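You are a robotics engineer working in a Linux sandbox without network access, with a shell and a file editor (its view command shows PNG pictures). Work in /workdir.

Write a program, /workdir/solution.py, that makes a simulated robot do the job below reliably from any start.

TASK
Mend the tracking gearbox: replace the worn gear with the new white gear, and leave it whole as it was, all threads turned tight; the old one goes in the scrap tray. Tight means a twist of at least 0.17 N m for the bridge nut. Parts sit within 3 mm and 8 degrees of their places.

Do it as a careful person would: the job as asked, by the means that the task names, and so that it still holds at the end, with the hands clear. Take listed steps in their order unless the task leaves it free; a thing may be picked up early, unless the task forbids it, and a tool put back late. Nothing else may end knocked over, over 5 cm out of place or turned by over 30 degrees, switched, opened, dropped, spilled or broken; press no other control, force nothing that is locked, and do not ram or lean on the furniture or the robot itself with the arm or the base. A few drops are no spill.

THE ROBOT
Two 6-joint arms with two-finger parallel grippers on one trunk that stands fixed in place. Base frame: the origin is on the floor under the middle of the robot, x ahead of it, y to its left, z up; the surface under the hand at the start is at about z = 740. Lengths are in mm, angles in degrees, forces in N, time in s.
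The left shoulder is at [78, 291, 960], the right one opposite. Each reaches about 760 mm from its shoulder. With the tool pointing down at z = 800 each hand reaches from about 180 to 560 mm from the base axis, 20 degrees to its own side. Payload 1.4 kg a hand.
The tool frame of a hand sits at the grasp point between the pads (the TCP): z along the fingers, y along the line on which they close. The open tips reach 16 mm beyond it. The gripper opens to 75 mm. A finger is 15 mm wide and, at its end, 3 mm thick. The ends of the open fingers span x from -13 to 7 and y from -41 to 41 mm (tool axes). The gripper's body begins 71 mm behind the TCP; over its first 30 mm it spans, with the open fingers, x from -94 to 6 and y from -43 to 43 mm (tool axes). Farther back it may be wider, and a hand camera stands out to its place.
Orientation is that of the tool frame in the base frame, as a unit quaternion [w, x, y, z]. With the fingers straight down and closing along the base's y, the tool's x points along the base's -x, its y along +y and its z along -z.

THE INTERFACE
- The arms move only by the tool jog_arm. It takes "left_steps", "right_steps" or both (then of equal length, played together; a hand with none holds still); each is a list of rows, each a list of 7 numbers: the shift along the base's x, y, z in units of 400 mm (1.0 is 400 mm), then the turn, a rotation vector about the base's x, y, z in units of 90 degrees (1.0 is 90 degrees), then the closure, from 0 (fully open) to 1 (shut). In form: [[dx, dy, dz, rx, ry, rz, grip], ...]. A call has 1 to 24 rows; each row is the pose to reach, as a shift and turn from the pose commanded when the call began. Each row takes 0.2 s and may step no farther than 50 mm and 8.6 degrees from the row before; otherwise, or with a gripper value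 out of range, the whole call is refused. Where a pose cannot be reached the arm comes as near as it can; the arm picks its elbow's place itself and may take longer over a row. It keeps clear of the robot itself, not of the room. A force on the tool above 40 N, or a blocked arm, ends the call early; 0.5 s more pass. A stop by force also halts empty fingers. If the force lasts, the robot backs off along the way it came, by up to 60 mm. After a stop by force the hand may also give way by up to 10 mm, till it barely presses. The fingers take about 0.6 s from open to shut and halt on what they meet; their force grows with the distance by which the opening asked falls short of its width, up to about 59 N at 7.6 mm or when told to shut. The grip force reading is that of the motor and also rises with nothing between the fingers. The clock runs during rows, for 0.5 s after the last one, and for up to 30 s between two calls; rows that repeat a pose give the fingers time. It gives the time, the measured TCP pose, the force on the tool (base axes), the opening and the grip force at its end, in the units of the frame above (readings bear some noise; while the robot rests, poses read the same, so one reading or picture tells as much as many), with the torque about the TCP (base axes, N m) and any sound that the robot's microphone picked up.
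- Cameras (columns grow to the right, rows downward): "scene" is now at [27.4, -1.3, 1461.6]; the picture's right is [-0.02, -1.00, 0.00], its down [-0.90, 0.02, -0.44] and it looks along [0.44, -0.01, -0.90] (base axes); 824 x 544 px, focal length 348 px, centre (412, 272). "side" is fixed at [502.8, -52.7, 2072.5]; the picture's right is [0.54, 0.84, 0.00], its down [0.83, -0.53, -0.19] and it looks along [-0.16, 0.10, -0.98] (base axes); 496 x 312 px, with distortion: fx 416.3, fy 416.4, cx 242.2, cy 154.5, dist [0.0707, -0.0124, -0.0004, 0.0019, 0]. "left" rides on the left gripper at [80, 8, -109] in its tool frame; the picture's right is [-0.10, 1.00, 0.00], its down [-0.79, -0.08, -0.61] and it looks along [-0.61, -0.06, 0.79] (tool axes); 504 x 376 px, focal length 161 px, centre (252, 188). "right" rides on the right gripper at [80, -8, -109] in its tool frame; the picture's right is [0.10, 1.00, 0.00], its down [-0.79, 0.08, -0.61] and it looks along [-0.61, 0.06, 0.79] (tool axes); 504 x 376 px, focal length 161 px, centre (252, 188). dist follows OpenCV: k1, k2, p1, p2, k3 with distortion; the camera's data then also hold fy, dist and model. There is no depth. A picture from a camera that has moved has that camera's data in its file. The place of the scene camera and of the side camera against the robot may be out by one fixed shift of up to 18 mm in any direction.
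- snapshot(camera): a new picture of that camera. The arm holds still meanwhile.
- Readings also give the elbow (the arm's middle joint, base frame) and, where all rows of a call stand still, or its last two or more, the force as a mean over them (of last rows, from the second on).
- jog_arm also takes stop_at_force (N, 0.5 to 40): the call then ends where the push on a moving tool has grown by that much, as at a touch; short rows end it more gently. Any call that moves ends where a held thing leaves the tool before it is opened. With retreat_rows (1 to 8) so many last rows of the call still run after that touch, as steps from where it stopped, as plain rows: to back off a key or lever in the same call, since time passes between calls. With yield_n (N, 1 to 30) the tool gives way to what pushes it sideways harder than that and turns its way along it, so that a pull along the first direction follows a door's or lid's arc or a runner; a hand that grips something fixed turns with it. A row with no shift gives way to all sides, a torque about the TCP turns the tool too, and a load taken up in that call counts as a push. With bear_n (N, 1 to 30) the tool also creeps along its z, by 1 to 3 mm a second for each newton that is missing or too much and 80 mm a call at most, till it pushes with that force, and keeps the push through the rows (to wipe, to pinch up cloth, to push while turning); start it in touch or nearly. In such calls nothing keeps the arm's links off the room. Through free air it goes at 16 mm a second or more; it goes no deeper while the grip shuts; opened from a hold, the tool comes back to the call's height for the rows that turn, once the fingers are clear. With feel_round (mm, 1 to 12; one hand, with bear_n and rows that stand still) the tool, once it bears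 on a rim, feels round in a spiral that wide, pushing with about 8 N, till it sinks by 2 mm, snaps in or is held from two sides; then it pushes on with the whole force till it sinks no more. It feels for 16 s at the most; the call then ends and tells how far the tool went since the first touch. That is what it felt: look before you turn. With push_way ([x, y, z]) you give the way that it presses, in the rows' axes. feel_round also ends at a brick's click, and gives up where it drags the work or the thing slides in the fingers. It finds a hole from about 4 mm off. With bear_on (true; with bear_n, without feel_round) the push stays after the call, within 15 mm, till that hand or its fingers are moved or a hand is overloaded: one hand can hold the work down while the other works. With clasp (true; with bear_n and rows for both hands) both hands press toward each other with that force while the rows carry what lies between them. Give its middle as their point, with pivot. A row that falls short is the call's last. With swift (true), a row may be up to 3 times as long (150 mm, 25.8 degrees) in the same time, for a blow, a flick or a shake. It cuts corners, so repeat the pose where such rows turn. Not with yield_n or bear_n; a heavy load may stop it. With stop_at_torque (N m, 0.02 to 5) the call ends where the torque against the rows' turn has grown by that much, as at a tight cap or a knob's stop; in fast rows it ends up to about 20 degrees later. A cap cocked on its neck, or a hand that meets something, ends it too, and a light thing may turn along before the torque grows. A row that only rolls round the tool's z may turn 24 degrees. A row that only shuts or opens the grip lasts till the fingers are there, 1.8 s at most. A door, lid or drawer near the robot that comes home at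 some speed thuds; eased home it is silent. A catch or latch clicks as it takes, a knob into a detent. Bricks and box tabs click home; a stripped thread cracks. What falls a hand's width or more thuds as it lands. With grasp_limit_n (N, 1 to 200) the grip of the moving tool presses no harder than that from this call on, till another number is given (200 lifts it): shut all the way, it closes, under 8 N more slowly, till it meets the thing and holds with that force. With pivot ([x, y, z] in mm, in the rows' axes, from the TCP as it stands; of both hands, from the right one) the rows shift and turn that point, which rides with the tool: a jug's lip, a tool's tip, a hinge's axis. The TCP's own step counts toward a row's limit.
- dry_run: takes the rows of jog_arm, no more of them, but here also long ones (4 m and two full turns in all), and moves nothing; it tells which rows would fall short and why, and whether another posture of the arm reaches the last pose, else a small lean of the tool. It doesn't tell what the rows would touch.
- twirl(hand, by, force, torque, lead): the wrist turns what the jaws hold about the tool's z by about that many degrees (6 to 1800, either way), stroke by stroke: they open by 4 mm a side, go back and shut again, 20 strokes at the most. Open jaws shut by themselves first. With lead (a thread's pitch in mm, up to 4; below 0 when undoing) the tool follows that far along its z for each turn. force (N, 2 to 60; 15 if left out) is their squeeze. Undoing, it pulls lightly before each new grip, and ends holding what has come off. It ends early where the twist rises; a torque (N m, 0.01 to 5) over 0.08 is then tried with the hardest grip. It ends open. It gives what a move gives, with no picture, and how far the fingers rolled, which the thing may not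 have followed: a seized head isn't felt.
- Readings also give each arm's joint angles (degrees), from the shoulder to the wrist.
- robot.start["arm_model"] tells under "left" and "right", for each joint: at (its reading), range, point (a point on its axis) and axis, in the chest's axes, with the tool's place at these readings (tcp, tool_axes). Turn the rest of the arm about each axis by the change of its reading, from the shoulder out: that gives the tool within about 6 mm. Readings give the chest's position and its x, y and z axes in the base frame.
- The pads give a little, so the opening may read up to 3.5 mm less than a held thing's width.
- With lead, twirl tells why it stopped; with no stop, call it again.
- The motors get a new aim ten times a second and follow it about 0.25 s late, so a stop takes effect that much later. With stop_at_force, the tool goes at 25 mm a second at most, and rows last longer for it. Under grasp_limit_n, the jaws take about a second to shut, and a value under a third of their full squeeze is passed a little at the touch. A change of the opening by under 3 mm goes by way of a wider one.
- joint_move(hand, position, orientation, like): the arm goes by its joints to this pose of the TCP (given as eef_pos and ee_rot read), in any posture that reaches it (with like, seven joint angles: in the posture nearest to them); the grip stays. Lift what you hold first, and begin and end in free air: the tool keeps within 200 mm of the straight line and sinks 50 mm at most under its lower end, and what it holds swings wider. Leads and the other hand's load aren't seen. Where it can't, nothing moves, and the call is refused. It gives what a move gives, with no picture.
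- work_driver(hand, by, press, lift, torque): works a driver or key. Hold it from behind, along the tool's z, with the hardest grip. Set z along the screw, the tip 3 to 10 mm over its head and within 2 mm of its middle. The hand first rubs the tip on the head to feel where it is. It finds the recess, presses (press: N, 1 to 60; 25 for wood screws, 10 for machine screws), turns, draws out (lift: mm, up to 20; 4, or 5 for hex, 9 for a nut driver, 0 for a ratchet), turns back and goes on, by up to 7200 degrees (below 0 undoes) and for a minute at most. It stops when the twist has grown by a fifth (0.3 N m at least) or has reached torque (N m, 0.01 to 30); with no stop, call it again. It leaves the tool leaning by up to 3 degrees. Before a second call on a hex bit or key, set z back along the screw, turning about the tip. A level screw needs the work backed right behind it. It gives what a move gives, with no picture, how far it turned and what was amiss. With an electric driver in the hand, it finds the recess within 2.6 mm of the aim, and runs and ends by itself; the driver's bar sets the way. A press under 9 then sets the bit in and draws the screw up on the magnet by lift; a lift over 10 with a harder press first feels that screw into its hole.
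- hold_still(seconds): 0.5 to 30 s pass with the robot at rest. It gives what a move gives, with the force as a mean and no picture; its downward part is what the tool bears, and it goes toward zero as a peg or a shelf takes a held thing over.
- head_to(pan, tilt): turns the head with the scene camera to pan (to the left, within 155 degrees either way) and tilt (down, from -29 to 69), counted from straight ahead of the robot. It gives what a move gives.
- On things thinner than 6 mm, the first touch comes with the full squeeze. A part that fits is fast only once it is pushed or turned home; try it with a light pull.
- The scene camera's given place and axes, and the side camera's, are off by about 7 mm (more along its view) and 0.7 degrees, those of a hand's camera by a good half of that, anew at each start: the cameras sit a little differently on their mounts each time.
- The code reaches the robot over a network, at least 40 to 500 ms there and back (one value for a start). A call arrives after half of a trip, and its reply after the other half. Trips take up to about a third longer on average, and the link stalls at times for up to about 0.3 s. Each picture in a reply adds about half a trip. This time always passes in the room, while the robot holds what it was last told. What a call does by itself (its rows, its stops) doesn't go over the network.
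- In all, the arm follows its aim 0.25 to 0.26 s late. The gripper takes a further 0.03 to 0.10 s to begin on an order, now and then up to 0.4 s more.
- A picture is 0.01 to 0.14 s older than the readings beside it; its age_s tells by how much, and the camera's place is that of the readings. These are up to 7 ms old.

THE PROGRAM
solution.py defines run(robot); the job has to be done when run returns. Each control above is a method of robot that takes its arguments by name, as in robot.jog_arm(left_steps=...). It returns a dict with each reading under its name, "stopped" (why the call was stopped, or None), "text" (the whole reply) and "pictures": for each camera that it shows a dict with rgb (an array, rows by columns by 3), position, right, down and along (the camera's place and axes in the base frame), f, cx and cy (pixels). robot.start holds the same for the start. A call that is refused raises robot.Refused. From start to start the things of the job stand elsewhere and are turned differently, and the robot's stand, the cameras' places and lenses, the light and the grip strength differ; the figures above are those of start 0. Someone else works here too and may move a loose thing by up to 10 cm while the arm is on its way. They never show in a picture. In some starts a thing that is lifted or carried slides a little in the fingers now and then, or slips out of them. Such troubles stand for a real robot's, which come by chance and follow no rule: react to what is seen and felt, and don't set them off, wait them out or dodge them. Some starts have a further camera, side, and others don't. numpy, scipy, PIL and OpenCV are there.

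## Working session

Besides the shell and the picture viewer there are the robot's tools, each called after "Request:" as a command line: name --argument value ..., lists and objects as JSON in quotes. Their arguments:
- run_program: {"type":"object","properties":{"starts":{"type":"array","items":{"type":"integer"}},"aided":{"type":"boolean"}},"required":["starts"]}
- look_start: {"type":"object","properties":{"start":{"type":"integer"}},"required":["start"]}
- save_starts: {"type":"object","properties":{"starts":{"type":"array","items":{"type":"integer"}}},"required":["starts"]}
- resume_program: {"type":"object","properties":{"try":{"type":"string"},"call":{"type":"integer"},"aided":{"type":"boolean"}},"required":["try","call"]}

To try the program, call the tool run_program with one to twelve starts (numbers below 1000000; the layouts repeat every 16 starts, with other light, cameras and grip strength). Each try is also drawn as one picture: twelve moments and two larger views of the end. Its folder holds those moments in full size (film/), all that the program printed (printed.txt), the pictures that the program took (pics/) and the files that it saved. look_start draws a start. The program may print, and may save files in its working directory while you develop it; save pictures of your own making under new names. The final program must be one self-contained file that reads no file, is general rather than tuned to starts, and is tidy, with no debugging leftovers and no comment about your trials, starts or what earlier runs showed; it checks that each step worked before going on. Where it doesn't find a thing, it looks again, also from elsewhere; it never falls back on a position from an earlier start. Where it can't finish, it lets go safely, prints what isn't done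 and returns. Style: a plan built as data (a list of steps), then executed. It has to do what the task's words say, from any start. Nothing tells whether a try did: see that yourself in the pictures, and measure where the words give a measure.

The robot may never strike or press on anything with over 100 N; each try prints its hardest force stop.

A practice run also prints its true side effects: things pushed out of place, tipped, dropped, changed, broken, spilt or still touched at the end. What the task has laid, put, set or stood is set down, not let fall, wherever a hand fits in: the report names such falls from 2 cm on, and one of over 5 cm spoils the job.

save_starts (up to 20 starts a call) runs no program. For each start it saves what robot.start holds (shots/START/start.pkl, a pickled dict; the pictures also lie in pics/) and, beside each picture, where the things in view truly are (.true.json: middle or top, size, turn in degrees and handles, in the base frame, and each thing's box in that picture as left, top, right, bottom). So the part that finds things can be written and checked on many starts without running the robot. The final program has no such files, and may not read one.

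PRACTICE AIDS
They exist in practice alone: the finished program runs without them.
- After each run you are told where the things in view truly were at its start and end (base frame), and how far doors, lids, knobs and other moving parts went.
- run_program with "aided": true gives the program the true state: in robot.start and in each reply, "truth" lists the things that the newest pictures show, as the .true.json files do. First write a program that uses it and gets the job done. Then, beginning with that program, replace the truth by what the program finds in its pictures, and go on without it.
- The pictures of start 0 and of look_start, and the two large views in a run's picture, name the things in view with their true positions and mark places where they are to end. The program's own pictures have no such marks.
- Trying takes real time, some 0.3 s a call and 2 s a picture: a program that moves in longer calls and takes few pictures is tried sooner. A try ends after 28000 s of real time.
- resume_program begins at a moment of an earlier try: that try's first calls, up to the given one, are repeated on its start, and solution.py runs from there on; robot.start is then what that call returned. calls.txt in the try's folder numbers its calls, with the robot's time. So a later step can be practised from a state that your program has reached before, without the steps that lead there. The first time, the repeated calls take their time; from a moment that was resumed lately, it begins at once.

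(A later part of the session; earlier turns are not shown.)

```bash
cd /workdir/dev; cat src/c_vision.py
```

```text
# ---------------------------------------------------------------- pictures

def shade(rgb):
    """Two colour ratios and a weak brightness term, all logarithmic, so shadows count for little."""
    log = np.log(np.asarray(rgb, np.float32) + 12)
    red, green, blue = log[..., 0], log[..., 1], log[..., 2]
    return np.stack([red - green, blue - green, 0.12 * red + 0.24 * green + 0.04 * blue], -1)


COLOUR_NAMES = list(COLOURS)
SHADES = shade([COLOURS[name] for name in COLOUR_NAMES])


def likeness(shades, colour):
    """From 0 to 1, how well each shade fits a named colour."""
    return np.exp(-8 * np.sum((shades - SHADES[COLOUR_NAMES.index(colour)]) ** 2, -1))


def votes_for(shades, colour, expected):
    """From -1 to 1, whether each shade is a named colour rather than the numbered one expected there."""
    sought, behind = SHADES[COLOUR_NAMES.index(colour)], SHADES[expected]
    way, offset = sought - behind, shades - (sought + behind) / 2
    square = np.sum(way ** 2, -1) + 1e-6
    along = np.sum(offset * way, -1) / square
    aside = np.linalg.norm(offset - np.clip(along, -0.5, 1)[..., None] * way, axis=-1)
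    return np.minimum(np.clip(4 * along, -1, 1), np.clip(3 - aside / 0.12, -0.5, 1)) * np.minimum(square / 0.04, 1)


# frame: the fitted pose in the camera's frame; information: how firmly the edges
# fix it, about centre; matched: edge points that were found; share: their part of all.
Fit = namedtuple("Fit", "frame centre information matched share")


class View:
    """One picture. A body is a pair (pose in the camera's frame, solids)."""

    def __init__(self, picture):
        self.image = np.asarray(picture["rgb"], np.float32)
        self.shades = shade(self.image)
        woody = (np.abs(self.shades[..., 0] - 0.25) < 0.22) & (self.shades[..., 1] < -0.15)
        if woody.mean() > 0.05:
            self.shades += np.float32([0.19, -0.34, 1.92]) - np.median(self.shades[woody], 0)
        self.focal = picture["f"]
        self.middle = np.array([picture["cx"], picture["cy"]]) - 0.5
        axes = np.array([picture["right"], picture["down"], picture["along"]], float).T
        self.given = pose(turn(turn_of(axes)), picture["position"])
        self.free = np.ones(self.image.shape[:2], np.float32)

    def project(self, points):
        return self.focal * points[..., :2] / np.maximum(points[..., 2:], 1.0) + self.middle

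    def rays(self, pixels):
        return np.concatenate([(pixels - self.middle) / self.focal, np.ones(pixels.shape[:-1] + (1,))], -1)

    @staticmethod
    def sample(image, pixels, how=cv2.INTER_CUBIC):
        pixels = pixels.astype(np.float32)
        return cv2.remap(image, pixels[..., 0], pixels[..., 1], how, borderMode=cv2.BORDER_CONSTANT)

    def is_free(self, pixels):
        return self.sample(self.free, pixels[None], cv2.INTER_LINEAR)[0] > 0.99

    def hide(self, hulls, frame):
        """Leaves out what lies behind these convex pieces."""
        hidden = np.zeros(self.free.shape, np.uint8)
        for hull in hulls:
            pixels = np.clip(self.project(apply(frame, hull)), -4000, 4000)
            cv2.fillConvexPoly(hidden, cv2.convexHull(np.round(pixels).astype(np.int32)), 1)
        self.free[cv2.dilate(hidden, np.ones((5, 5), np.uint8)) > 0] = 0

    def cast(self, bodies, pixels):
        """Depth and colour number of the nearest solid at each pixel; the ground is wood."""
        rays = self.rays(pixels)
        depth, colour = np.full(len(rays), np.inf), np.zeros(len(rays), int)
        for frame, solids in bodies:
            back = inverse(frame)
            local = rays @ back[:3, :3].T
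            for solid in solids:
                met = ray_depth(solid, back[:3, 3], local)
                nearer = met < depth
                depth[nearer], colour[nearer] = met[nearer], COLOUR_NAMES.index(solid.colour)
        return depth, colour

    def from_above(self, camera, centre, span, cell):
        """The shades on a level square round the centre, what of it is in view, and its points."""
        steps = np.arange(-span, span + cell / 2, cell)
        points = centre + np.stack(np.meshgrid(steps, steps, [0.0], indexing="ij"), -1)[:, :, 0]
        pixels = self.project(apply(inverse(camera), points))
        return self.sample(self.shades, pixels, cv2.INTER_LINEAR), self.sample(self.free, pixels, cv2.INTER_LINEAR), points

    def normals(self, frame, edges):
        """Where edge points fall in the picture, and the outward direction there."""
        points = edges[:, :3]
        pixels = self.project(apply(frame, points))
        along = self.project(apply(frame, points + 0.05 * edges[:, 3:6])) - pixels
        outward = self.project(apply(frame, points + 0.05 * edges[:, 6:9])) - pixels
        normal = np.c_[along[:, 1], -along[:, 0]] / (np.linalg.norm(along, axis=1)[:, None] + 1e-12)
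        return pixels, normal * np.sign(np.sum(normal * outward, 1))[:, None]

    def measure(self, pixels, normal, contrast, reach):
        """Finds, along each normal, the edge with the expected contrast; gives places and weights."""
        steps = np.arange(-reach - 2, reach + 2.01, 0.25)
        lines = pixels[:, None] + steps[None, :, None] * normal[:, None]
        aside = np.c_[-normal[:, 1], normal[:, 0]][:, None]
        shades, colours = (sum(self.sample(image, lines + k * aside) for k in (-1, 0, 1)) / 3
                           for image in (self.shades, self.image))
        steps, rows = steps[6:-6], np.arange(len(pixels))
        strength = np.einsum("ijk,ik->ij", shades[:, :-12] - shades[:, 12:],
                             contrast / np.sum(contrast ** 2, 1)[:, None])
        best = np.argmax(np.minimum(strength, 1) * (1 - 0.3 * (steps / reach) ** 2) + 0.2 * strength, 1)
        jump = colours[rows, best] - colours[rows, best + 12]
        slope = np.maximum(np.einsum("ijk,ik->ij", colours[:, 4:-8] - colours[:, 8:-4], jump), 0) ** 2
        offset = steps[best]
        for _ in range(4):
            weight = slope * np.exp(-0.5 * ((steps - offset[:, None]) / 1.2) ** 2) + 1e-9
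            offset = (weight * steps).sum(1) / weight.sum(1)
        weight = np.clip((strength[rows, best] - 0.15) / 0.3, 0, 1) * (np.abs(offset) < reach)
        return pixels + offset[:, None] * normal, weight

    def visible_edges(self, frame, solids, others):
        """The body's edge points that should show, with their pixels, normals and contrasts."""
        eye = inverse(frame)[:3, 3]
        edges = np.vstack([outline(solid, eye) for solid in solids if solid.edges])
        pixels, normal = self.normals(frame, edges)
        depth = apply(frame, edges[:, :3])[:, 2]
        size = np.array(self.free.shape[::-1])
        keep = (depth > 20) & np.all((pixels > 6) & (pixels < size - 7), 1) & self.is_free(pixels)
        points, pixels, normal, depth = edges[keep, :3], pixels[keep], normal[keep], depth[keep]
        probes = np.vstack([pixels + k * normal for k in (-1.3, -0.15, 0.15, 1.5)])
        met, colour = (a.reshape(4, -1) for a in self.cast([(frame, solids)] + list(others), probes))
        contrast = SHADES[colour[1]] - SHADES[colour[2]]
        keep = (np.all(met[1:3] > depth - 3, 0) & (colour[0] == colour[1]) & (colour[2] == colour[3])
                & (np.linalg.norm(contrast, axis=1) > 0.15))
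        return points[keep], pixels[keep], normal[keep], contrast[keep]

    def solve(self, frame, guess, centre, doubt, points, found, normal, weight, scale):
        """The pose that brings the points onto their edges, held near the guess by its doubt (a covariance)."""
        stiffness = np.linalg.inv(doubt)
        for _ in range(5):
            seen = apply(frame, points)
            miss = np.sum(normal * (self.project(seen) - found), 1)
            slope = np.c_[normal, -np.sum(normal * seen[:, :2], 1) / seen[:, 2]] * self.focal / seen[:, 2:]
            jacobian = np.c_[slope, np.cross(seen - centre, slope)]
            trust = weight / (1 + (miss / scale) ** 2)
            information = jacobian.T @ (jacobian * trust[:, None])
            motion = frame @ inverse(guess)
            strayed = np.r_[apply(motion, centre) - centre, turn_of(motion[:3, :3])]
            step = np.linalg.solve(information + stiffness, -jacobian.T @ (trust * miss) - stiffness @ strayed)
            frame = twist(step, centre) @ frame
        matched = int(np.sum((weight > 0.3) & (np.abs(miss) < 1.5 * np.maximum(1, self.focal / seen[:, 2]))))
        return Fit(frame, centre, information, matched, matched / len(points))

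    def fit(self, guess, solids, others, centre, doubt, reaches=(5, 3, 2.5), start=None):
        """Fits a body's edges to the picture."""
        fit = Fit(guess if start is None else start, centre, np.zeros((6, 6)), 0, 0.0)
        for reach in reaches:
            points, pixels, normal, contrast = self.visible_edges(fit.frame, solids, others)
            if len(points) < 8:
                return fit._replace(matched=0, share=0.0)
            found, weight = self.measure(pixels, normal, contrast, reach)
            fit = self.solve(fit.frame, guess, centre, doubt, points, found, normal,
                             weight * self.is_free(found), 0.22 * reach)
        return fit

    def search(self, guess, solids, span=50, angles=(-6, -3, 0, 3, 6), scales=(0.93, 1, 1.07)):
        """A rough pose for a body that may lie up to span pixels from the guess, by its colours."""
        height, width = self.free.shape
        pixels = np.stack(np.meshgrid(np.arange(0, width, 2), np.arange(0, height, 2)), -1) + 0.5
        shape, pad = pixels.shape[:2], span // 2
        depth, colour = (a.reshape(shape) for a in self.cast([(guess, solids)], pixels.reshape(-1, 2)))
        rows, columns = np.nonzero(np.isfinite(depth))
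        if len(rows) < 10:
            return guess
        near = cv2.dilate(np.isfinite(depth).astype(np.float32), np.ones((9, 9), np.uint8))
        shades, free = (cv2.resize(a, shape[::-1], interpolation=cv2.INTER_AREA) for a in (self.shades, self.free))
        maps = {c: np.pad((likeness(shades, COLOUR_NAMES[c]) - 0.3) * free, pad) for c in np.unique(colour[near > 0])}
        best, motion = -np.inf, None
        for angle in angles:
            for scale in scales:
                warp, score = cv2.getRotationMatrix2D((columns.mean(), rows.mean()), angle, scale), 0
                for c, like in maps.items():
                    patch = cv2.warpAffine((colour == c) * near, warp, shape[::-1])
                    score = score + cv2.matchTemplate(like, patch, cv2.TM_CCORR) / np.sqrt(patch.sum() + 20) / scale
                _, top, _, place = cv2.minMaxLoc(score)
                if top > best:
                    best, motion = top, warp + np.c_[np.zeros((2, 2)), np.array(place) - pad]
        some = np.linspace(0, len(rows) - 1, 200).astype(int)
        rows, columns = rows[some], columns[some]
        points = self.rays(pixels[rows, columns]) * depth[rows, columns][:, None]
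        target = 2 * np.c_[columns, rows, np.ones(len(rows))] @ motion.T + 0.5

        def misses(step):
            return np.r_[(self.project(apply(twist(step), points)) - target).ravel() / 30, step[:3] / 10, step[3:] / 0.06]
        return twist(least_squares(misses, np.zeros(6)).x) @ guess


def spread(mm, degrees):
    """A pose's covariance from its scatter in place and in turn (one number or three each)."""
    return np.diag(np.r_[np.broadcast_to(mm, 3), np.radians(np.broadcast_to(degrees, 3))] ** 2)


def turned(covariance, rotation):
    both = np.kron(np.eye(2), rotation)
    return both @ covariance @ both.T


def find_mount(views, gaps, nominal):
    """Where the camera sits on its hand, from the fingers' edges in some of its pictures."""
    guess = inverse(nominal)
    edges = [finger_edges(gap) for gap in gaps]
    shifts = np.stack(np.meshgrid(*[np.arange(-12.0, 12.1)] * 3), -1).reshape(-1, 3)
    score = -3e-4 * len(views) * np.sum(shifts ** 2, 1)
    for view, edge in zip(views, edges):
        normal = view.normals(guess, edge)[1]
        pixels = view.project(apply(guess, edge[:, :3])[None] + shifts[:, None])
        light = cv2.GaussianBlur(view.shades[..., 2], (0, 0), 0.8)
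        step = view.sample(light, pixels + 1.8 * normal) - view.sample(light, pixels - 1.8 * normal)
        score += np.clip(step / 0.3, -0.3, 1).mean(1)
    frame = shift(*shifts[score.argmax()]) @ guess
    for reach in (3, 2.5, 2.5):
        columns = []
        for view, edge in zip(views, edges):
            pixels, normal = view.normals(frame, edge)
            found, weight = view.measure(pixels, normal, np.tile([-0.1, 0.15, -0.35], (len(edge), 1)), reach)
            columns.append((edge[:, :3], found, normal, weight))
        fit = views[0].solve(frame, guess, np.zeros(3), spread(4, 0.25),
                             *(np.concatenate(column) for column in zip(*columns)), 0.5)
        frame = fit.frame
    return inverse(frame), fit.share


def peaks(score, count, apart):
    """The cells of the highest peaks of a map, at least so many cells apart."""
    score, found = score.copy(), []
    for _ in range(count):
        _, top, _, (column, row) = cv2.minMaxLoc(score)
        found.append((top, (row, column)))
        cv2.circle(score, (column, row), int(apart), -1e9, -1)
    return found


def find_gearbox(view, solids, table):
    """The gearbox's pose from the scene camera, starting from its blue and orange gears; or None."""
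    shades, free, points = view.from_above(view.given, np.array([420.0, 0, table + 60]), 420, 2)
    blue, orange = (cv2.blur(likeness(shades, colour) * free, (13, 13)) for colour in ("blue", "orange"))
    cool = ((shades[..., 1] > -0.12) & (shades[..., 0] < 0.12) & (shades[..., 2] < 2.0) & (free > 0.9))
    best = None
    for _, cell in peaks(blue * cv2.dilate(orange, np.ones((45, 45), np.uint8)), 3, 30):
        offsets = points[..., :2] - points[cell][:2]
        distance = np.linalg.norm(offsets, axis=-1)
        cloud = offsets[cool & (distance < 135)]
        if len(cloud) < 100:
            continue
        along = np.linalg.eigh(np.cov(cloud.T))[1][:, 1]
        along *= -np.sign(np.sum((orange * (distance < 70))[..., None] * offsets, (0, 1)) @ along)
        guess = pose(turn(UP * np.arctan2(-along[0], along[1])), (*points[cell][:2], table + 9)) @ shift(y=-SHAFTS[1])
        guess = inverse(view.given) @ guess
        start = view.search(guess, solids, 30, (-12, -8, -4, 0, 4, 8, 12), (1,))
        fit = view.fit(guess, solids, [], guess[:3, 3], turned(spread(25, (0.7, 0.7, 15)), guess[:3, :3]),
                       (5, 4, 3, 2.5, 2), start)
        if fit.share > 0.55 and (best is None or fit.matched > best.matched):
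            best = fit
    return best


def colour_peaks(view, camera, solids, centre, span, known, count=3):
    """Level poses near the centre where the picture has a thing's colour in its shape, best first."""
    main = solids[0]
    height = max(s.high for s in solids) / 2 if not main.round else main.high
    shades, free, points = view.from_above(camera, centre + height * UP, span, 2)
    pixels = view.project(apply(inverse(camera), points)).reshape(-1, 2)
    expected = view.cast([(inverse(camera) @ place, body) for place, body in known], pixels)[1]
    like = (votes_for(shades, main.colour, expected.reshape(free.shape)) * free).astype(np.float32)
    steps = 2.0 * np.arange(-int(main.b * 0.71) - 6, int(main.b * 0.71) + 7)
    x, y = np.meshgrid(steps, steps, indexing="ij")
    found = []
    for yaw in np.radians([0] if main.round else np.arange(-90, 90, 6) if main.a != main.b else np.arange(-45, 45, 9)):
        across, along = x * np.cos(yaw) + y * np.sin(yaw), y * np.cos(yaw) - x * np.sin(yaw)
        outside = np.hypot(x, y) - main.a if main.round else np.maximum(abs(across) - main.a, abs(along) - main.b)
        inner, ring = outside < 0, (outside > 3) & (outside < 10)
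        score = cv2.filter2D(like, -1, inner / inner.sum() - 0.6 * ring / ring.sum(), borderType=cv2.BORDER_CONSTANT)
        found += [(top, yaw, points[cell] - height * UP) for top, cell in peaks(score, count, main.a)]
    best = []
    for top, yaw, place in sorted(found, key=lambda item: -item[0]):
        if top > 0.1 and all(np.linalg.norm(place - other[:3, 3]) > main.a for other in best):
            best.append(pose(turn(yaw * UP), place))
    return best[:count]


class Patch:
    """The part of a picture round a guessed pose of a thing, to judge other poses by."""

    def __init__(self, view, camera, solids, guess, known):
        self.view, self.solids, self.back = view, solids, inverse(camera)
        rim = view.project(apply(self.back @ guess, footprint(solids) * (1.7, 1.7 if solids[0].round else 1.2, 1)))
        size = np.array(view.free.shape[::-1])
        low, high = np.clip(rim.min(0) - 8, 0, size - 1), np.clip(rim.max(0) + 8, 1, size)
        step = max(1.0, np.sqrt(np.prod(high - low) / 3000))
        pixels = np.stack(np.meshgrid(*(np.arange(a, b, step) for a, b in zip(low, high))), -1).reshape(-1, 2)
        self.pixels = pixels[view.is_free(pixels)]
        self.depth, expected = view.cast([(self.back @ place, body) for place, body in known], self.pixels)
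        self.shades = view.shades[tuple(np.round(self.pixels).astype(int).clip(0, size - 1).T[::-1])]
        self.votes = votes_for(self.shades, solids[0].colour, expected)

    def overlap(self, place):
        """From 0 to 1, how well the thing at this pose covers the pixels of its colour and no others."""
        depth, colour = self.view.cast([(self.back @ place, self.solids)], self.pixels)
        holes = (depth < self.depth) & (colour == COLOUR_NAMES.index("hole"))
        face = (depth < self.depth) & ~holes
        if face.sum() < 20:
            return 0.0
        dark = np.clip((np.median(self.shades[face, 2]) - self.shades[holes, 2]) / 0.25, 0, 1)
        ayes, noes = np.maximum(self.votes, 0), np.maximum(-self.votes, 0)
        return (0.85 * ayes[face].sum() / (ayes[~holes].sum() + noes[face].sum() + 1)
                + 0.15 * (dark.sum() + 2) / (len(dark) + 4))

    def likeliest(self, heights, count=4):
        """Unlike poses of a round thing, its middle at one of the heights, that best cover the patch's colour."""
        camera, ayes = inverse(self.back), np.maximum(self.votes, 0) + 1e-9
        target = ayes @ self.pixels / ayes.sum()
        for _ in range(3):
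            near = ayes * np.exp(-4.5 * np.sum(((self.pixels - target) / np.ptp(self.pixels, axis=0)) ** 2, 1))
            target = near @ self.pixels / near.sum()
        ray = camera[:3, :3] @ self.view.rays(target)
        places = [pose(rotation, camera[:3, 3] + ray * (height - camera[2, 3]) / ray[2]
                       - middle_of(pose(rotation), self.solids)) for rotation in attitudes() for height in heights]
        best = []
        for place in sorted(places, key=self.overlap, reverse=True):
            if all(place[:3, 2] @ other[:3, 2] < 0.7 for other in best):
                best.append(place)
        return best[:count]
```

```bash
cd /workdir/dev; cat src/d_hand.py
```

```text
# ---------------------------------------------------------------- arms

class Chain:
    """The kinematics of one arm, as its motors read them."""
    JOINTS = [0, 1, 3, 4, 5, 6]

    def __init__(self, start, side):
        model, chest = start["arm_model"][side], np.array(start["chest position"])
        self.zero = np.radians(model["at"])[self.JOINTS]
        self.low, self.high = np.radians(model["range"])[self.JOINTS].T
        self.points = np.array(model["point"])[self.JOINTS] + chest
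        self.axes = np.array(model["axis"])[self.JOINTS]
        self.axes /= np.linalg.norm(self.axes, axis=1)[:, None]
        self.tool = pose(turn(turn_of(np.array(model["tool_axes"]).T)), np.array(model["tcp"]) + chest)

    def forward(self, joints):
        """The tool's pose, its Jacobian and a point on each joint's axis."""
        frame, points, axes = np.eye(4), [], []
        for point, axis, angle in zip(self.points, self.axes, joints - self.zero):
            points.append(frame[:3, :3] @ point + frame[:3, 3])
            axes.append(frame[:3, :3] @ axis)
            rotation = turn(axis * angle)
            frame = frame @ pose(rotation, point - rotation @ point)
        frame, points, axes = frame @ self.tool, np.array(points), np.array(axes)
        return frame, np.vstack([np.cross(axes, frame[:3, 3] - points).T, axes.T]), points

    def backward(self, target, joints=None):
        """Joint angles that reach the target, or None; without a start, those with the elbow up."""
        if joints is None:
            wrist = apply(target, (-44, 0, -166)) - self.points[0]
            bearing = np.arctan2(wrist[1], wrist[0])
            roll = (heading(target) - bearing + np.pi) % (2 * np.pi) - np.pi
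            joints = np.array([bearing * self.axes[0, 2], 0.6, 1.4, 0.9, np.pi / 2, -roll * self.axes[0, 2]])
        weights = np.repeat([1.0, 200.0], 3)
        for _ in range(25):
            frame, jacobian, _ = self.forward(joints)
            miss = weights * np.r_[target[:3, 3] - frame[:3, 3],
                                   cv2.Rodrigues(target[:3, :3] @ frame[:3, :3].T)[0].ravel()]
            if np.linalg.norm(miss) < 0.02:
                return joints
            jacobian = jacobian * weights[:, None]
            step = np.linalg.solve(jacobian.T @ jacobian + 4 * np.eye(6), jacobian.T @ miss)
            joints = np.clip(joints + step / max(1, np.abs(step).max() / 0.4), self.low, self.high)
        return None

    def room(self, joints):
        """How far the joints are from their ends, and the elbow from stretching, in degrees."""
        return np.degrees(min((joints - self.low).min(), (self.high - joints).min(), joints[2] - np.radians(25)))


class Truing:
    """Learns from pictures how far the tool truly lies from where the motors read it.

    A Kalman filter over the weights of a linear model: a motion of the gearbox,
    joint offsets, sag, play, fixed shifts and turns of the tool, and a last term
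    that holds only near the present pose.
    """
    WORLD = np.sqrt(spread(18, 0.6))
    LINKS = ((1.3, 1, 2), (1.0, 2, 3), (0.45, 3, 4), (1.1, 5, 6))  # kg, midway between two points

    def __init__(self, chain):
        self.chain = chain
        self.centre = np.zeros(3)
        self.weights = np.zeros(self.terms(chain.zero, np.zeros(6))[1].shape[1])
        self.doubt = np.eye(len(self.weights))

    def terms(self, joints, play):
        frame, jacobian, points = self.chain.forward(joints)
        ends = np.vstack([points, frame[:3, 3]])
        load = np.zeros(6)
        for mass, first, second in self.LINKS:
            lever = (ends[first] + ends[second]) / 2 - points
            load[:first + 1] -= 0.00981 * mass * np.sum(jacobian[3:].T * np.cross(lever, UP), 1)[:first + 1]
        per_degree = np.radians(jacobian)
        return frame, np.hstack([
            carry(frame[:3, 3] - self.centre) @ self.WORLD,
            per_degree * 1.2,
            per_degree * load * (0, 0.05, 0.1, 0.5, 1.0, 0),
            per_degree * play * (0.15, 0.04, 0.04, 0.08, 0.1, 0.1),
            per_degree * np.sin(joints) * 0.4,
            per_degree * np.cos(joints) * 0.4,
            np.eye(6)[:, 3:] * np.radians(2.5),
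            np.kron(np.eye(2), frame[:3, :3]) @ np.sqrt(spread(1, 1)),
            np.sqrt(spread(0.4, 0.15))])

    def pose(self, joints, play):
        frame, terms = self.terms(joints, play)
        return moved(frame, terms @ self.weights)

    def covariance(self, joints, play):
        terms = self.terms(joints, play)[1]
        return terms @ self.doubt @ terms.T

    def wander(self, angle):
        """Forgets the local term as the joints move on."""
        keep = np.ones(len(self.weights))
        keep[-6:] = np.exp(-angle / np.radians(8))
        self.weights *= keep
        self.doubt = self.doubt * np.outer(keep, keep) + np.diag(1 - keep ** 2)

    def unsettle(self, mm, degrees):
        """Allows for the gearbox having slid and turned on the board."""
        self.doubt[:6, :6] += spread((mm, mm, 0), (0, 0, degrees)) / np.diag(self.WORLD) ** 2

    def learn(self, joints, play, seen, noise):
        frame, terms = self.terms(joints, play)
        gain = self.doubt @ terms.T @ np.linalg.inv(terms @ self.doubt @ terms.T + noise)
        self.weights += gain @ (difference(seen, frame) - terms @ self.weights)
        self.doubt -= gain @ terms @ self.doubt


class Hand:
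    """One arm with its gripper and camera. Its poses are true ones, in the gearbox's world."""
    FRICTION = np.radians([0.17, 0.55, 0.45, 0.25, 0.28, 0.26])  # how far each joint trails its command
    OPEN = 75.0

    def __init__(self, robot, side):
        self.robot, self.side = robot, side
        self.sign = 1 if side == "left" else -1
        self.chain = Chain(robot.start, side)
        self.truing = Truing(self.chain)
        axes = np.array([[-0.0976 * self.sign, -0.7875, -0.6087], [0.9952, -0.0770 * self.sign, -0.0598 * self.sign],
                         [0, -0.6117, 0.7911]])
        self.mount = pose(turn(turn_of(axes)), (80, 8 * self.sign, -109.3))
        self.play = np.zeros(6)
        self.closure = 0.0
        self.landings = 0
        self.joints = self.chain.zero
        self.note(robot.start)
        self.command = self.chain.forward(self.joints)[0]

    def note(self, reply):
        """Takes in the readings; the position, being read more finely, refines the joint angles."""
        self.reply = reply
        joints = np.radians(reply[self.side + "_joint angles"])[Chain.JOINTS]
        frame, jacobian, _ = self.chain.forward(joints)
        reach = jacobian[:3]
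        miss = np.array(reply[self.side + "_eef_pos"]) - frame[:3, 3]
        joints = joints + reach.T @ np.linalg.solve(reach @ reach.T + 1e4 * np.eye(3), miss)
        self.truing.wander(np.abs(joints - self.joints).max())
        self.joints = joints
        self.gap = reply[self.side + "_finger_gap"]
        self.torque = reply[self.side + "_moment"][2]

    @property
    def tool(self):
        return self.truing.pose(self.joints, self.play)

    @property
    def camera(self):
        return self.tool @ self.mount

    def joints_for(self, target, start):
        """The readings at which the tool, coming from the start, truly has the target's pose; or None."""
        joints, error = start, difference(self.tool, self.chain.forward(self.joints)[0])
        origin = self.joints if start is None else start
        for _ in range(2):
            joints = self.chain.backward(moved(target, -error), joints)
            if joints is None:
                return None
            play = np.where(np.abs(joints - origin) > np.radians(0.2), np.sign(joints - origin), self.play)
            error = self.truing.terms(joints, play)[1] @ self.truing.weights
        return self.chain.backward(moved(target, -error), joints)

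    def goal_for(self, target, start):
        joints = self.joints_for(target, start)
        if joints is None:
            raise Trouble(f"the {self.side} hand cannot reach that far")
        return joints

    def settle(self):
        """Waits until the arm has come to rest."""
        for _ in range(8):
            before = np.array(self.reply[self.side + "_eef_pos"])
            self.note(self.robot.hold_still(seconds=0.5))
            if np.linalg.norm(self.reply[self.side + "_eef_pos"] - before) < 0.35:
                return

    def send(self, rows, **options):
        """Plays rows of (commanded pose, closure); tells whether all of them ran."""
        longest = np.array([45, np.radians(8.4)]) * (3 if options.get("swift") else 1)
        steps, last = [], self.command
        for frame, closure in rows:
            way = difference(frame, last)
            count = int(np.max(np.linalg.norm(way.reshape(2, 3), axis=1) / longest)) + 1
            steps += [(moved(last, way * k / count), closure) for k in range(1, count + 1)]
            last = frame
        for k in range(0, len(steps), 24):
            batch = steps[k:k + 24]
            rows = [[*(difference(frame, self.command) / np.repeat([400, np.pi / 2], 3)), closure]
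                    for frame, closure in batch]
            reply = self.robot.jog_arm(**{self.side + "_steps": rows}, **options)
            self.note(reply)
            self.command, self.closure = batch[-1]
            if reply["stopped"] or "out of reach" in reply["text"]:
                self.command, self.landings = self.chain.forward(self.joints)[0], 0
                return False
        return True

    def follow(self, path, touching=False, **options):
        """Takes the joints along a path, leading each by its friction. A number in it sets the fingers' gap.

        Unless the hand is touching something, where it lands corrects what is known of its command.
        """
        anchor, lead, frame, closure, rows = self.joints, np.zeros(6), self.command, self.closure, []
        for item in path:
            if np.isscalar(item):
                closure = 1 - item / self.OPEN
            else:
                goal, moving = item, np.abs(item - anchor) > np.radians(0.06)
                lead, anchor = np.where(moving, np.sign(item - anchor), lead), np.where(moving, item, anchor)
                frame = self.chain.forward(np.clip(item + lead * self.FRICTION,
                                                   self.chain.low + 0.01, self.chain.high - 0.01))[0]
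            rows.append((frame, closure))
        self.play = np.where(lead != 0, lead, self.play)
        done = self.send(rows, **options)
        if done and not touching and lead.any():
            self.settle()
            self.landings += 1
            miss = difference(self.chain.forward(self.joints)[0], self.chain.forward(goal)[0])
            self.command = moved(self.command, miss * max(1 / (self.landings + 0.2), 0.25))
        return done

    def line(self, target, step=30.0, start=None):
        """A joint path on which the tool goes straight to the target, step mm a row."""
        joints = self.joints if start is None else start
        here = self.chain.forward(joints)[0]
        way = difference(self.chain.forward(self.goal_for(target, joints))[0], here)
        count = int(max(np.linalg.norm(way[:3]) / step, np.linalg.norm(way[3:]) / np.radians(7))) + 1
        path = []
        for k in range(1, count + 1):
            joints = self.chain.backward(moved(here, way * k / count), joints)
            if joints is None:
                raise Trouble(f"the {self.side} hand cannot go straight there")
            path.append(joints)
        return path

    def sweep(self, start, goal):
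        """A path that is straight in the joints, and so always within reach."""
        count = 1
        while True:
            path = [start + (goal - start) * k / count for k in range(count + 1)]
            frames = [self.chain.forward(joints)[0] for joints in path]
            steps = np.array([difference(b, a) for a, b in zip(frames, frames[1:])])
            over = max(np.linalg.norm(steps[:, :3], axis=1).max() / 36,
                       np.linalg.norm(steps[:, 3:], axis=1).max() / np.radians(7.4))
            if over <= 1:
                return path[1:]
            count = int(count * over) + 1

    def glide(self, target, step=30.0, **options):
        return self.follow(self.line(target, step), **options)

    def rise(self, height, step=10.0):
        """Goes straight up to the height, or as nearly so as the arm can."""
        up = shift(z=height - self.tool[2, 3])
        if up[2, 3] > 4:
            try:
                self.glide(up @ self.tool, step)
            except Trouble:
                self.send([(up @ self.command, self.closure)])

    def travel(self, target, height):
        """Goes up to the height, over and down to the target."""
        above = shift(z=max(0, height - target[2, 3])) @ target
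        goal = self.goal_for(above, None)
        self.rise(height)
        path = self.sweep(self.joints, goal)
        if above[2, 3] > target[2, 3]:
            path += self.line(target, 20, goal)
        if not self.follow(path):
            raise Trouble(f"the {self.side} hand did not get there ({self.reply['stopped'] or 'out of reach'})")

    def miss(self, target):
        """How far the tool is from a pose, in mm; height counts little, yaw as at the plate's ends."""
        return np.linalg.norm(difference(target, self.tool) * (1, 1, 0.4, 0, 0, POSTS[0]))

    def home_in(self, target, tolerance):
        """Comes down onto a pose until it lands within the tolerance.

        Each joint comes from the same side every time, so that its friction acts alike.
        """
        for _ in range(5):
            if self.miss(target) < tolerance:
                return
            goal = self.goal_for(target, self.joints)
            way = goal - self.goal_for(shift(z=8) @ target, goal)
            start = goal - np.where(way < np.radians(-0.03), -1, 1) * np.maximum(np.abs(way), np.radians(0.4))
            goal = self.goal_for(target, start)
            self.landings = 0
            self.follow([start + (goal - start) * share for share in (0, 0, 0, 0.3, 0.6, 0.85, 1)])
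            self.say("home", difference(self.tool, target))

    def path(self, targets):
        """A joint path through poses that lie close together."""
        path = [self.joints]
        for target in targets:
            path.append(self.goal_for(target, path[-1]))
        return path[1:]

    def room_at(self, target):
        """How freely the arm takes this pose, in degrees to its nearest limit."""
        joints = self.chain.backward(target)
        if joints is not None:
            error = self.truing.terms(joints, self.play)[1] @ self.truing.weights
            joints = self.chain.backward(moved(target, -error), joints)
        return -1 if joints is None else self.chain.room(joints)

    def bearing(self, place):
        """The direction from the shoulder to a place, in degrees."""
        return np.degrees(np.arctan2(*(place[:3, 3] - self.chain.points[0])[1::-1]))

    def reach(self, place):
        """The level distance from the shoulder to a place."""
        return np.linalg.norm((place[:3, 3] - self.chain.points[0])[:2])

    def picture(self):
        view = View(self.robot.snapshot(camera=self.side)["pictures"][self.side])
        view.hide(hand_hulls(self.gap), inverse(self.mount))
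        return view
```

```bash
cd /workdir/dev; cat src/e_bench.py
```

```text
# ---------------------------------------------------------------- knowing what is where

class Bench:
    """What is known of the things on the board, and the looking that keeps it true."""

    def __init__(self, robot):
        self.robot = robot
        self.hands = [Hand(robot, side) for side in ("left", "right")]
        self.table = 740.0
        self.board = self.gearbox = None
        self.scene_error = None  # takes the scene camera's given pose to its true one
        self.seated = {name: 0.0 for name in KINDS if name not in ("white gear", "tray")}  # height over the seat
        self.lying = {}          # poses of the loose things
        self.hand = None         # the working hand, which alone is out over the board
        self.held = None         # name of the part in that hand
        self.hold = None         # its pose in the tool's frame
        self.taken = None        # the same as expected from gripping it
        self.grip = None         # the grip last tried
        self.snags = Counter()   # how often each grip has failed in the present step
        self.trued = set()

    def seat(self, name, height=0.0):
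        return self.gearbox @ shift(*KINDS[name].seat) @ shift(z=height)

    def place(self, name):
        """Where a thing is; None if that is not known."""
        if name in self.seated:
            return self.seat(name, np.clip(self.seated[name], 0, KINDS[name].lands or None))
        return self.hand.tool @ self.hold if name == self.held else self.lying.get(name)

    def forget(self, name):
        self.seated.pop(name, None)
        self.lying.pop(name, None)
        if self.held == name:
            self.held = None

    def assembly(self, without=()):
        """The chassis with the parts that sit on it; the gears, having play, do not lend their edges."""
        solids = CHASSIS + RESTS
        for name in sorted(set(self.seated) - set(without)):
            part = offset_solids(KINDS[name].solids, (inverse(self.gearbox) @ self.place(name))[:3, 3])
            solids = solids + [s._replace(edges=None) if "gear" in name else s for s in part]
        return solids

    def loose(self, without=()):
        return [(place, KINDS[name].solids) for name, place in self.lying.items() if name not in without]

    def obstacles(self, without=()):
        return [(self.gearbox, self.assembly(without))] + self.loose(without)

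    def inside_board(self, points):
        """How far inside the board's rim the outermost of the points lies."""
        local = apply(inverse(self.board), np.atleast_2d(points))[:, :2]
        return min((local - (BOARD_X[0], BOARD_Y[0])).min(), ((BOARD_X[1], BOARD_Y[1]) - local).min())

    def in_tray(self, place):
        return "tray" in self.lying and np.abs((inverse(self.lying["tray"]) @ place)[:2, 3]).max() < 30

    @property
    def safe_height(self):
        return self.board[2, 3] + STUD_TOP + 50

    def unsettle(self, mm=0.6, degrees=0.25):
        """The gearbox stands loose, so each touch may have moved it a little."""
        for hand in self.hands:
            hand.truing.unsettle(mm, degrees)

    # ---- hand pictures

    def look(self, at_gearbox=False):
        """Takes a hand picture; trues the arm on the gearbox and checks the held part in it."""
        view = self.hand.picture()
        if self.held:
            self.check_hold(view)
        if not self.true_up(view, 0.42 if at_gearbox else 0.6) and at_gearbox:
            self.unsettle(4, 1.5)
            if not self.true_up(view, 0.5, wide=True):
                raise Trouble("the gearbox is not where it was")
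        return view

    def true_up(self, view, least_share, wide=False):
        """Fits the gearbox to the view, which tells where the working hand truly is."""
        hand = self.hand
        camera = hand.camera
        back = inverse(camera)
        others = [(back @ place, solids) for place, solids in self.loose()]
        if self.held:
            others.append((inverse(hand.mount) @ self.hold, KINDS[self.held].solids))
        guess, solids, centre = back @ self.gearbox, self.assembly(), inverse(hand.mount)[:3, 3]
        doubt = turned(4 * hand.truing.covariance(hand.joints, hand.play) + spread(1.5, 0.5), back[:3, :3])
        start = view.search(guess, solids) if wide else None
        fit = view.fit(guess, solids, others, centre, doubt, (8, 6, 4, 3, 2.5) if wide else (5, 3, 2.5), start)
        if fit.matched < 60 or fit.share < least_share:
            return False
        seen = self.gearbox @ inverse(fit.frame) @ inverse(hand.mount)
        noise = np.linalg.inv(fit.information / 1.2 ** 2 + np.linalg.inv(spread(100, 30)))
        self.say("true", None, fit.matched, round(fit.share, 2), difference(seen, hand.tool))
        hand.truing.learn(hand.joints, hand.play, seen, turned(noise, camera[:3, :3]) + spread(0.1, 0.05))
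        return True

    def fit_part(self, view, camera, name, guess, doubt, reaches=(5, 3, 2.5)):
        """Fits a part near a guessed pose, whose doubt is given in the world's axes.

        Gives its pose and the share of its edges that were found there.
        """
        back = inverse(camera)
        others = [(back @ place, solids) for place, solids in self.obstacles([name])]
        if self.held not in (None, name):
            others.append((back @ self.place(self.held), KINDS[self.held].solids))
        frame = back @ guess
        fit = view.fit(frame, KINDS[name].solids, others, frame[:3, 3], turned(doubt, back[:3, :3]), reaches)
        return camera @ fit.frame, fit.share * (fit.matched >= 12)

    def check_hold(self, view):
        """Measures how the held part sits between the fingers, where it may also have slid."""
        hand = self.hand
        guess = hand.tool @ self.taken
        (place, share), (slid, slid_share) = (
            self.fit_part(view, hand.camera, self.held, guess, turned(doubt, hand.tool[:3, :3]), reaches)
            for doubt, reaches in ((spread((1.5, 0.25, 0.5), (0.3, 0.6, 0.4)), (5, 3, 2.5)),
                                   (spread((6, 0.25, 4), (0.3, 8, 0.4)), (10, 7, 5, 3, 2.5))))
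        self.say("hold", self.held, share, difference(inverse(hand.tool) @ place, self.taken), slid_share, difference(inverse(hand.tool) @ slid, self.taken))
        if slid_share > max(0.65, share + 0.25):
            self.hold = self.taken = inverse(hand.tool) @ slid
        elif share > 0.5:
            self.hold = inverse(hand.tool) @ place

    def height_on_pin(self, view, camera, name, expected):
        """How high over its seat the view shows a part; None if it does not show there."""
        place, share = self.fit_part(view, camera, name, self.seat(name, expected), spread((0.4, 0.4, 4), 0.3))
        self.say("on pin", name, share, difference(place, self.seat(name)))
        return place[2, 3] - self.seat(name)[2, 3] if share > 0.55 else None

    def fit_lying(self, view, camera, name, guess):
        """Fits a loose thing that lies on the board, the table or the tray, or leans on the board's rim."""
        inside = self.inside_board(guess[:3, 3])
        in_tray = name != "tray" and self.in_tray(guess)
        if -KINDS[name].solids[0].a < inside < 8 and not in_tray:
            return self.fit_part(view, camera, name, guess, spread((6, 6, 3), (12, 12, 8)), (7, 5, 3, 2.5))
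        guess = level(guess)
        guess[2, 3] = self.board[2, 3] + (TRAY[0].high if in_tray else -BOARD_THICKNESS if inside < 0 else 0)
        return self.fit_part(view, camera, name, guess, spread((6, 6, 0.7), (0.4, 0.4, 8)), (7, 5, 3, 2.5))

    def confirm(self, view, camera, name, guess):
        """Takes a loose thing's pose from the view if the thing shows near the guess."""
        place, share = self.fit_lying(view, camera, name, guess)
        if name == "plate":
            other_way = self.fit_lying(view, camera, name, place @ pose(turn(np.pi * UP)))
            place, share = other_way if other_way[1] > share + 0.03 else (place, share)
            self.say("flipped", name, other_way[1])
        found = share > (0.52 if KINDS[name].solids[0].round else 0.8)
        if found:
            self.lying[name] = place
        self.say("confirm", name, found, share)
        return found

    def refind(self, view, camera, name):
        """Looks for a loose thing where it was, else all over the board, else on its pin; tells whether it shows."""
        kind = KINDS[name]
        if name in self.lying and self.confirm(view, camera, name, self.lying[name]):
            return True
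        guesses = colour_peaks(view, camera, kind.solids, apply(self.board, (30, 0, 0)), 400,
                               self.obstacles([name, "tray"] if name == "worn gear" else [name]))
        if any(self.inside_board(guess[:3, 3]) > -130 and self.confirm(view, camera, name, guess) for guess in guesses):
            return True
        if name not in self.lying and kind.seat not in [None] + [KINDS[other].seat for other in self.seated]:
            height = self.height_on_pin(view, camera, name, kind.lands / 2)
            if height is not None:
                self.seated[name] = np.clip(height, 0, kind.lands)
        return name in self.seated

    # ---- the scene camera

    def rest(self, hand):
        """Brings a hand back beside the board."""
        height = hand.tool[2, 3] if self.board is None else self.safe_height
        hand.travel(pose(pointing_down(0, 10), (240, 305 * hand.sign, self.table + 240)), height)
        if self.hand is hand and not self.held:
            self.hand = None

    def scene(self):
        return View(self.robot.snapshot(camera="scene")["pictures"]["scene"])

    def survey(self):
        """With both hands out of the way, finds the gearbox, the tray and the new gear."""
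        for hand in self.hands:
            self.rest(hand)
        self.gearbox = np.eye(4)
        for head in (None, (0, 54), (15, 60), (-15, 60)):
            if head:
                self.robot.head_to(pan=head[0], tilt=head[1])
            view = self.scene()
            fit = find_gearbox(view, self.assembly(), self.table)
            if fit:
                break
        else:
            raise Trouble("the gearbox was not found")
        self.board = self.gearbox = level(view.given @ fit.frame)
        self.scene_error = self.gearbox @ inverse(view.given @ fit.frame)
        for hand in self.hands:
            hand.truing.centre = self.gearbox[:3, 3]
        for name in ("tray", "white gear"):
            self.refind(view, self.scene_error @ view.given, name)

    def review(self):
        """Takes the working hand out of the way and finds everything anew with the scene camera."""
        if self.hand:
            self.rest(self.hand)
        view = self.scene()
        camera = self.scene_error @ view.given
        guess, solids = inverse(camera) @ self.gearbox, self.assembly()
        doubt = turned(spread((40, 40, 0.5), (0.2, 0.2, 15)), guess[:3, :3])
        others = [(inverse(camera) @ place, body) for place, body in self.loose()]
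        fit = max((view.fit(guess, solids, others, guess[:3, 3], doubt, (5, 4, 3, 2.5, 2), start)
                   for start in (guess, view.search(guess, solids, 60, range(-16, 17, 4), (1,)))),
                  key=lambda fit: fit.matched)
        self.say("review", None, fit.matched, round(fit.share, 2), difference(camera @ fit.frame, self.gearbox))
        if fit.share > 0.55:
            if np.linalg.norm(difference(camera @ fit.frame, self.gearbox) * (1, 1, 0, 0, 0, POSTS[0])) > 15:
                self.gearbox = level(camera @ fit.frame)
                self.unsettle(4, 1.5)
            else:
                camera = self.gearbox @ inverse(fit.frame)
        for name in reversed(KINDS):
            if name not in self.seated and name != self.held:
                self.refind(view, camera, name)

    # ---- looking from elsewhere

    def hover(self, ahead, aside, height, yaw, lean):
        """Takes the working hand over a point of the board, or as near to it as the arm goes freely."""
        hand = self.hand
        target = pose(pointing_down(yaw * hand.sign, lean), apply(self.gearbox, (ahead, aside * hand.sign, height)))
        for _ in range(40):
            if hand.room_at(target) < 10:
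                outward = target[:2, 3] - hand.chain.points[0, :2]
                target[:2, 3] += 0.06 * outward * (330 / np.linalg.norm(outward) - 1)
        hand.travel(target, target[2, 3])

    def call_up(self, hand):
        """Makes this the working hand; the first time, it learns its camera and its arm."""
        if self.hand not in (None, hand):
            self.rest(self.hand)
        self.hand = hand
        if hand.side in self.trued:
            return
        seen = 0
        for ahead, aside, yaw, lean in ((-10, 50, -10, 12), (-30, 40, -55, 25), (-20, 80, 25, 20)):
            self.hover(ahead, aside, 150, yaw, lean)
            view = hand.picture()
            if not seen:
                hand.mount = find_mount([view], [hand.gap], hand.mount)[0]
            seen += self.true_up(view, 0.55, wide=True)
        if seen < 2:
            raise Trouble(f"the {hand.side} hand's camera did not find the gearbox")
        self.trued.add(hand.side)

    def locate(self, name):
        """Where a thing is; if that is not known, the hand cameras search the board for it."""
        for hand in [self.hand] if self.held else self.hands[::-1]:
            for ahead, aside in ((-40, 200), (90, 200), (90, 30), (-60, 30)):
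                if self.place(name) is None:
                    self.call_up(hand)
                    self.hover(ahead, aside, 190, 0, 25)
                    view = self.look()
                    self.refind(view, hand.camera, name)
        if self.place(name) is None:
            raise Trouble(f"the {name} was not found")
        return self.place(name)
```

```bash
cd /workdir/dev; cat src/f_grips.py
```

```text
# ---------------------------------------------------------------- choosing grips and spots

SLACK = 14.0   # how much wider than a part the fingers open round it
TRUNK = 135.0  # how far the hand must keep from the robot's own axis

# lean: about the closing line; side: the tool's yaw against a long part's (both in degrees).
Grip = namedtuple("Grip", "hand lean side", defaults=[None])
# How a nut is turned: the grip and the tool's yaws (degrees) at the ends and the middle of a stroke.
Swing = namedtuple("Swing", "grip low middle high")


def grip_pose(place, kind, yaw, lean):
    """The tool's pose for holding a part that stands at the place; yaw and lean in degrees."""
    rotation = place[:3, :3] @ level(place)[:3, :3].T @ pointing_down(yaw, lean)
    tips = apply(place, (0, 0, kind.tips + 5 * abs(np.sin(np.radians(lean)))))
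    return pose(rotation, tips - rotation @ (1 - lean / 12, 0, TIP))


class Planner(Bench):
    """Chooses hands, grips and spots on the board by reach and by clearance."""

    def awkwardness(self, name, grip, place, yaw):
        """The cost of holding a part so; infinite where the arm or the room forbids it."""
        hand, target = grip.hand, grip_pose(place, KINDS[name], yaw, grip.lean)
        room = hand.room_at(target)
        if room > 6:
            room = min(room, hand.room_at(shift(z=self.safe_height - target[2, 3]) @ target) + 3)
        if room <= 6:
            return np.inf
        points = apply(target, hand_points(KINDS[name].width + SLACK))
        gap = clearance(points, self.obstacles([name]) + [(self.board, BEHIND_BOARD)])
        if gap < 2 or points[-45:, 2].min() < self.board[2, 3] + 8 or np.hypot(*points.T[:2]).min() < TRUNK:
            return np.inf
        return max(0, 22 - room) + 3 * max(0, 7 - gap) + 0.02 * hand.reach(place)

    def rate(self, name, grip, place):
        """The least cost of a grip on a part at the place, and the tool's yaw that gives it."""
        if grip.side:
            yaw = np.degrees(heading(place)) + grip.side
            return self.awkwardness(name, grip, place, yaw), yaw
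        bearing, best = grip.hand.bearing(place), (np.inf, 0.0)
        for aside in (0, 20, -20, 45, -45, 70, -70, 95, -95):
            if 0.02 * grip.hand.reach(place) + 0.06 * abs(aside) < best[0]:
                best = min(best, (self.awkwardness(name, grip, place, bearing + aside) + 0.06 * abs(aside), bearing + aside))
        return best

    def yaw_for(self, name, grip, place):
        cost, yaw = self.rate(name, grip, place)
        if cost == np.inf:
            raise Trouble(f"the {grip.hand.side} hand cannot hold the {name} there")
        return yaw

    def choose_grips(self, name, places, count=1):
        """The best grips that serve at all of the part's places, each with its cost."""
        found = []
        for lean in (10, 18, 2, 26, -6, 34, 42):
            for hand in self.hands:
                for side in (None,) if KINDS[name].solids[0].round else (-90, 90):
                    grip = Grip(hand, lean, side)
                    cost = 0.5 * abs(lean - 10) + 3 * (hand is not self.hand) + 8 * self.snags[grip]
                    limit = found[-1][0] if len(found) == count else np.inf
                    for place in places:
                        cost += self.rate(name, grip, place)[0] if cost < limit else 0
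                    if cost < limit:
                        found = sorted(found + [(cost, grip)], key=lambda item: item[0])[:count]
        return found

    def choose_swing(self, name):
        """The swing that turns a nut through the longest stroke."""
        options, place = [], self.seat(name, THREAD)
        for hand in self.hands:
            bearing = hand.bearing(place)
            for lean in (8, 16, 24, 32):
                def fits(aside):
                    return hand.room_at(grip_pose(shift(z=10) @ place, KINDS[name], bearing + aside, lean)) > 10
                left, right = (next((aside - 10 for aside in range(0, 101, 10) if not fits(way * aside)), 100)
                               for way in (1, -1))
                swing = Swing(Grip(hand, lean), bearing - right, bearing + (left - right) / 2, bearing + left)
                if left + right >= 70 and self.awkwardness(name, swing.grip, place, swing.middle) < np.inf:
                    options.append((2 * lean - left - right + 0.1 * hand.reach(place), swing))
        if not options:
            raise Trouble(f"no hand can turn the {name}")
        return min(options, key=lambda option: option[0])[1]

    def free_spots(self, name):
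        """Places on the board where the part would lie clear of everything; one is kept for the plate."""
        solids, others, spots = KINDS[name].solids, self.obstacles([name]), []
        if name != "plate" and "plate" in self.seated:
            others.append((self.choose_move("plate", self.seat("plate"))[1], PLATE))
        shape = np.vstack([footprint(solids, 14) * (1, 1, 0) + height * UP for height in (5, 26)])
        for yaw in (0,) if solids[0].round else (0, -90, 90):
            for x in np.arange(BOARD_X[0] + 25, 100, 12):
                for y in np.arange(-280, 281, 20):
                    spot = self.board @ pose(turn(np.radians(yaw) * UP), (x, y, 0))
                    points = apply(spot, shape)
                    if self.inside_board(points) > 6 and clearance(points, others) > 16:
                        spots.append(spot)
        return spots

    def choose_move(self, name, source, grip=None, goal=None):
        """A grip for the part at its source (unless it has one) and a free spot that this grip serves too.

        With a goal, some grip must lead on from the spot to there.
        """
        spots, best = self.free_spots(name), (np.inf, None, None)
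        for cost, grip in [(0, grip)] if grip else self.choose_grips(name, [source], 6):
            detours = [0.03 * np.linalg.norm(difference(spot, source if goal is None else goal) * (1, 1, 0, 0, 0, 60))
                       + 0.06 * abs(np.clip(reach, 280, 400) - reach) for spot in spots for reach in [grip.hand.reach(spot)]]
            for k in np.argsort(detours)[:40]:
                total = 2 * cost + detours[k]
                total += self.rate(name, grip, spots[k])[0] if total + 7 < best[0] else np.inf
                if total < best[0] and (goal is None or self.choose_grips(name, [spots[k], goal])):
                    best = (total, grip, spots[k])
        if best[1] is None:
            raise Trouble(f"the {name} cannot be moved to a free spot")
        return best[1:]
```

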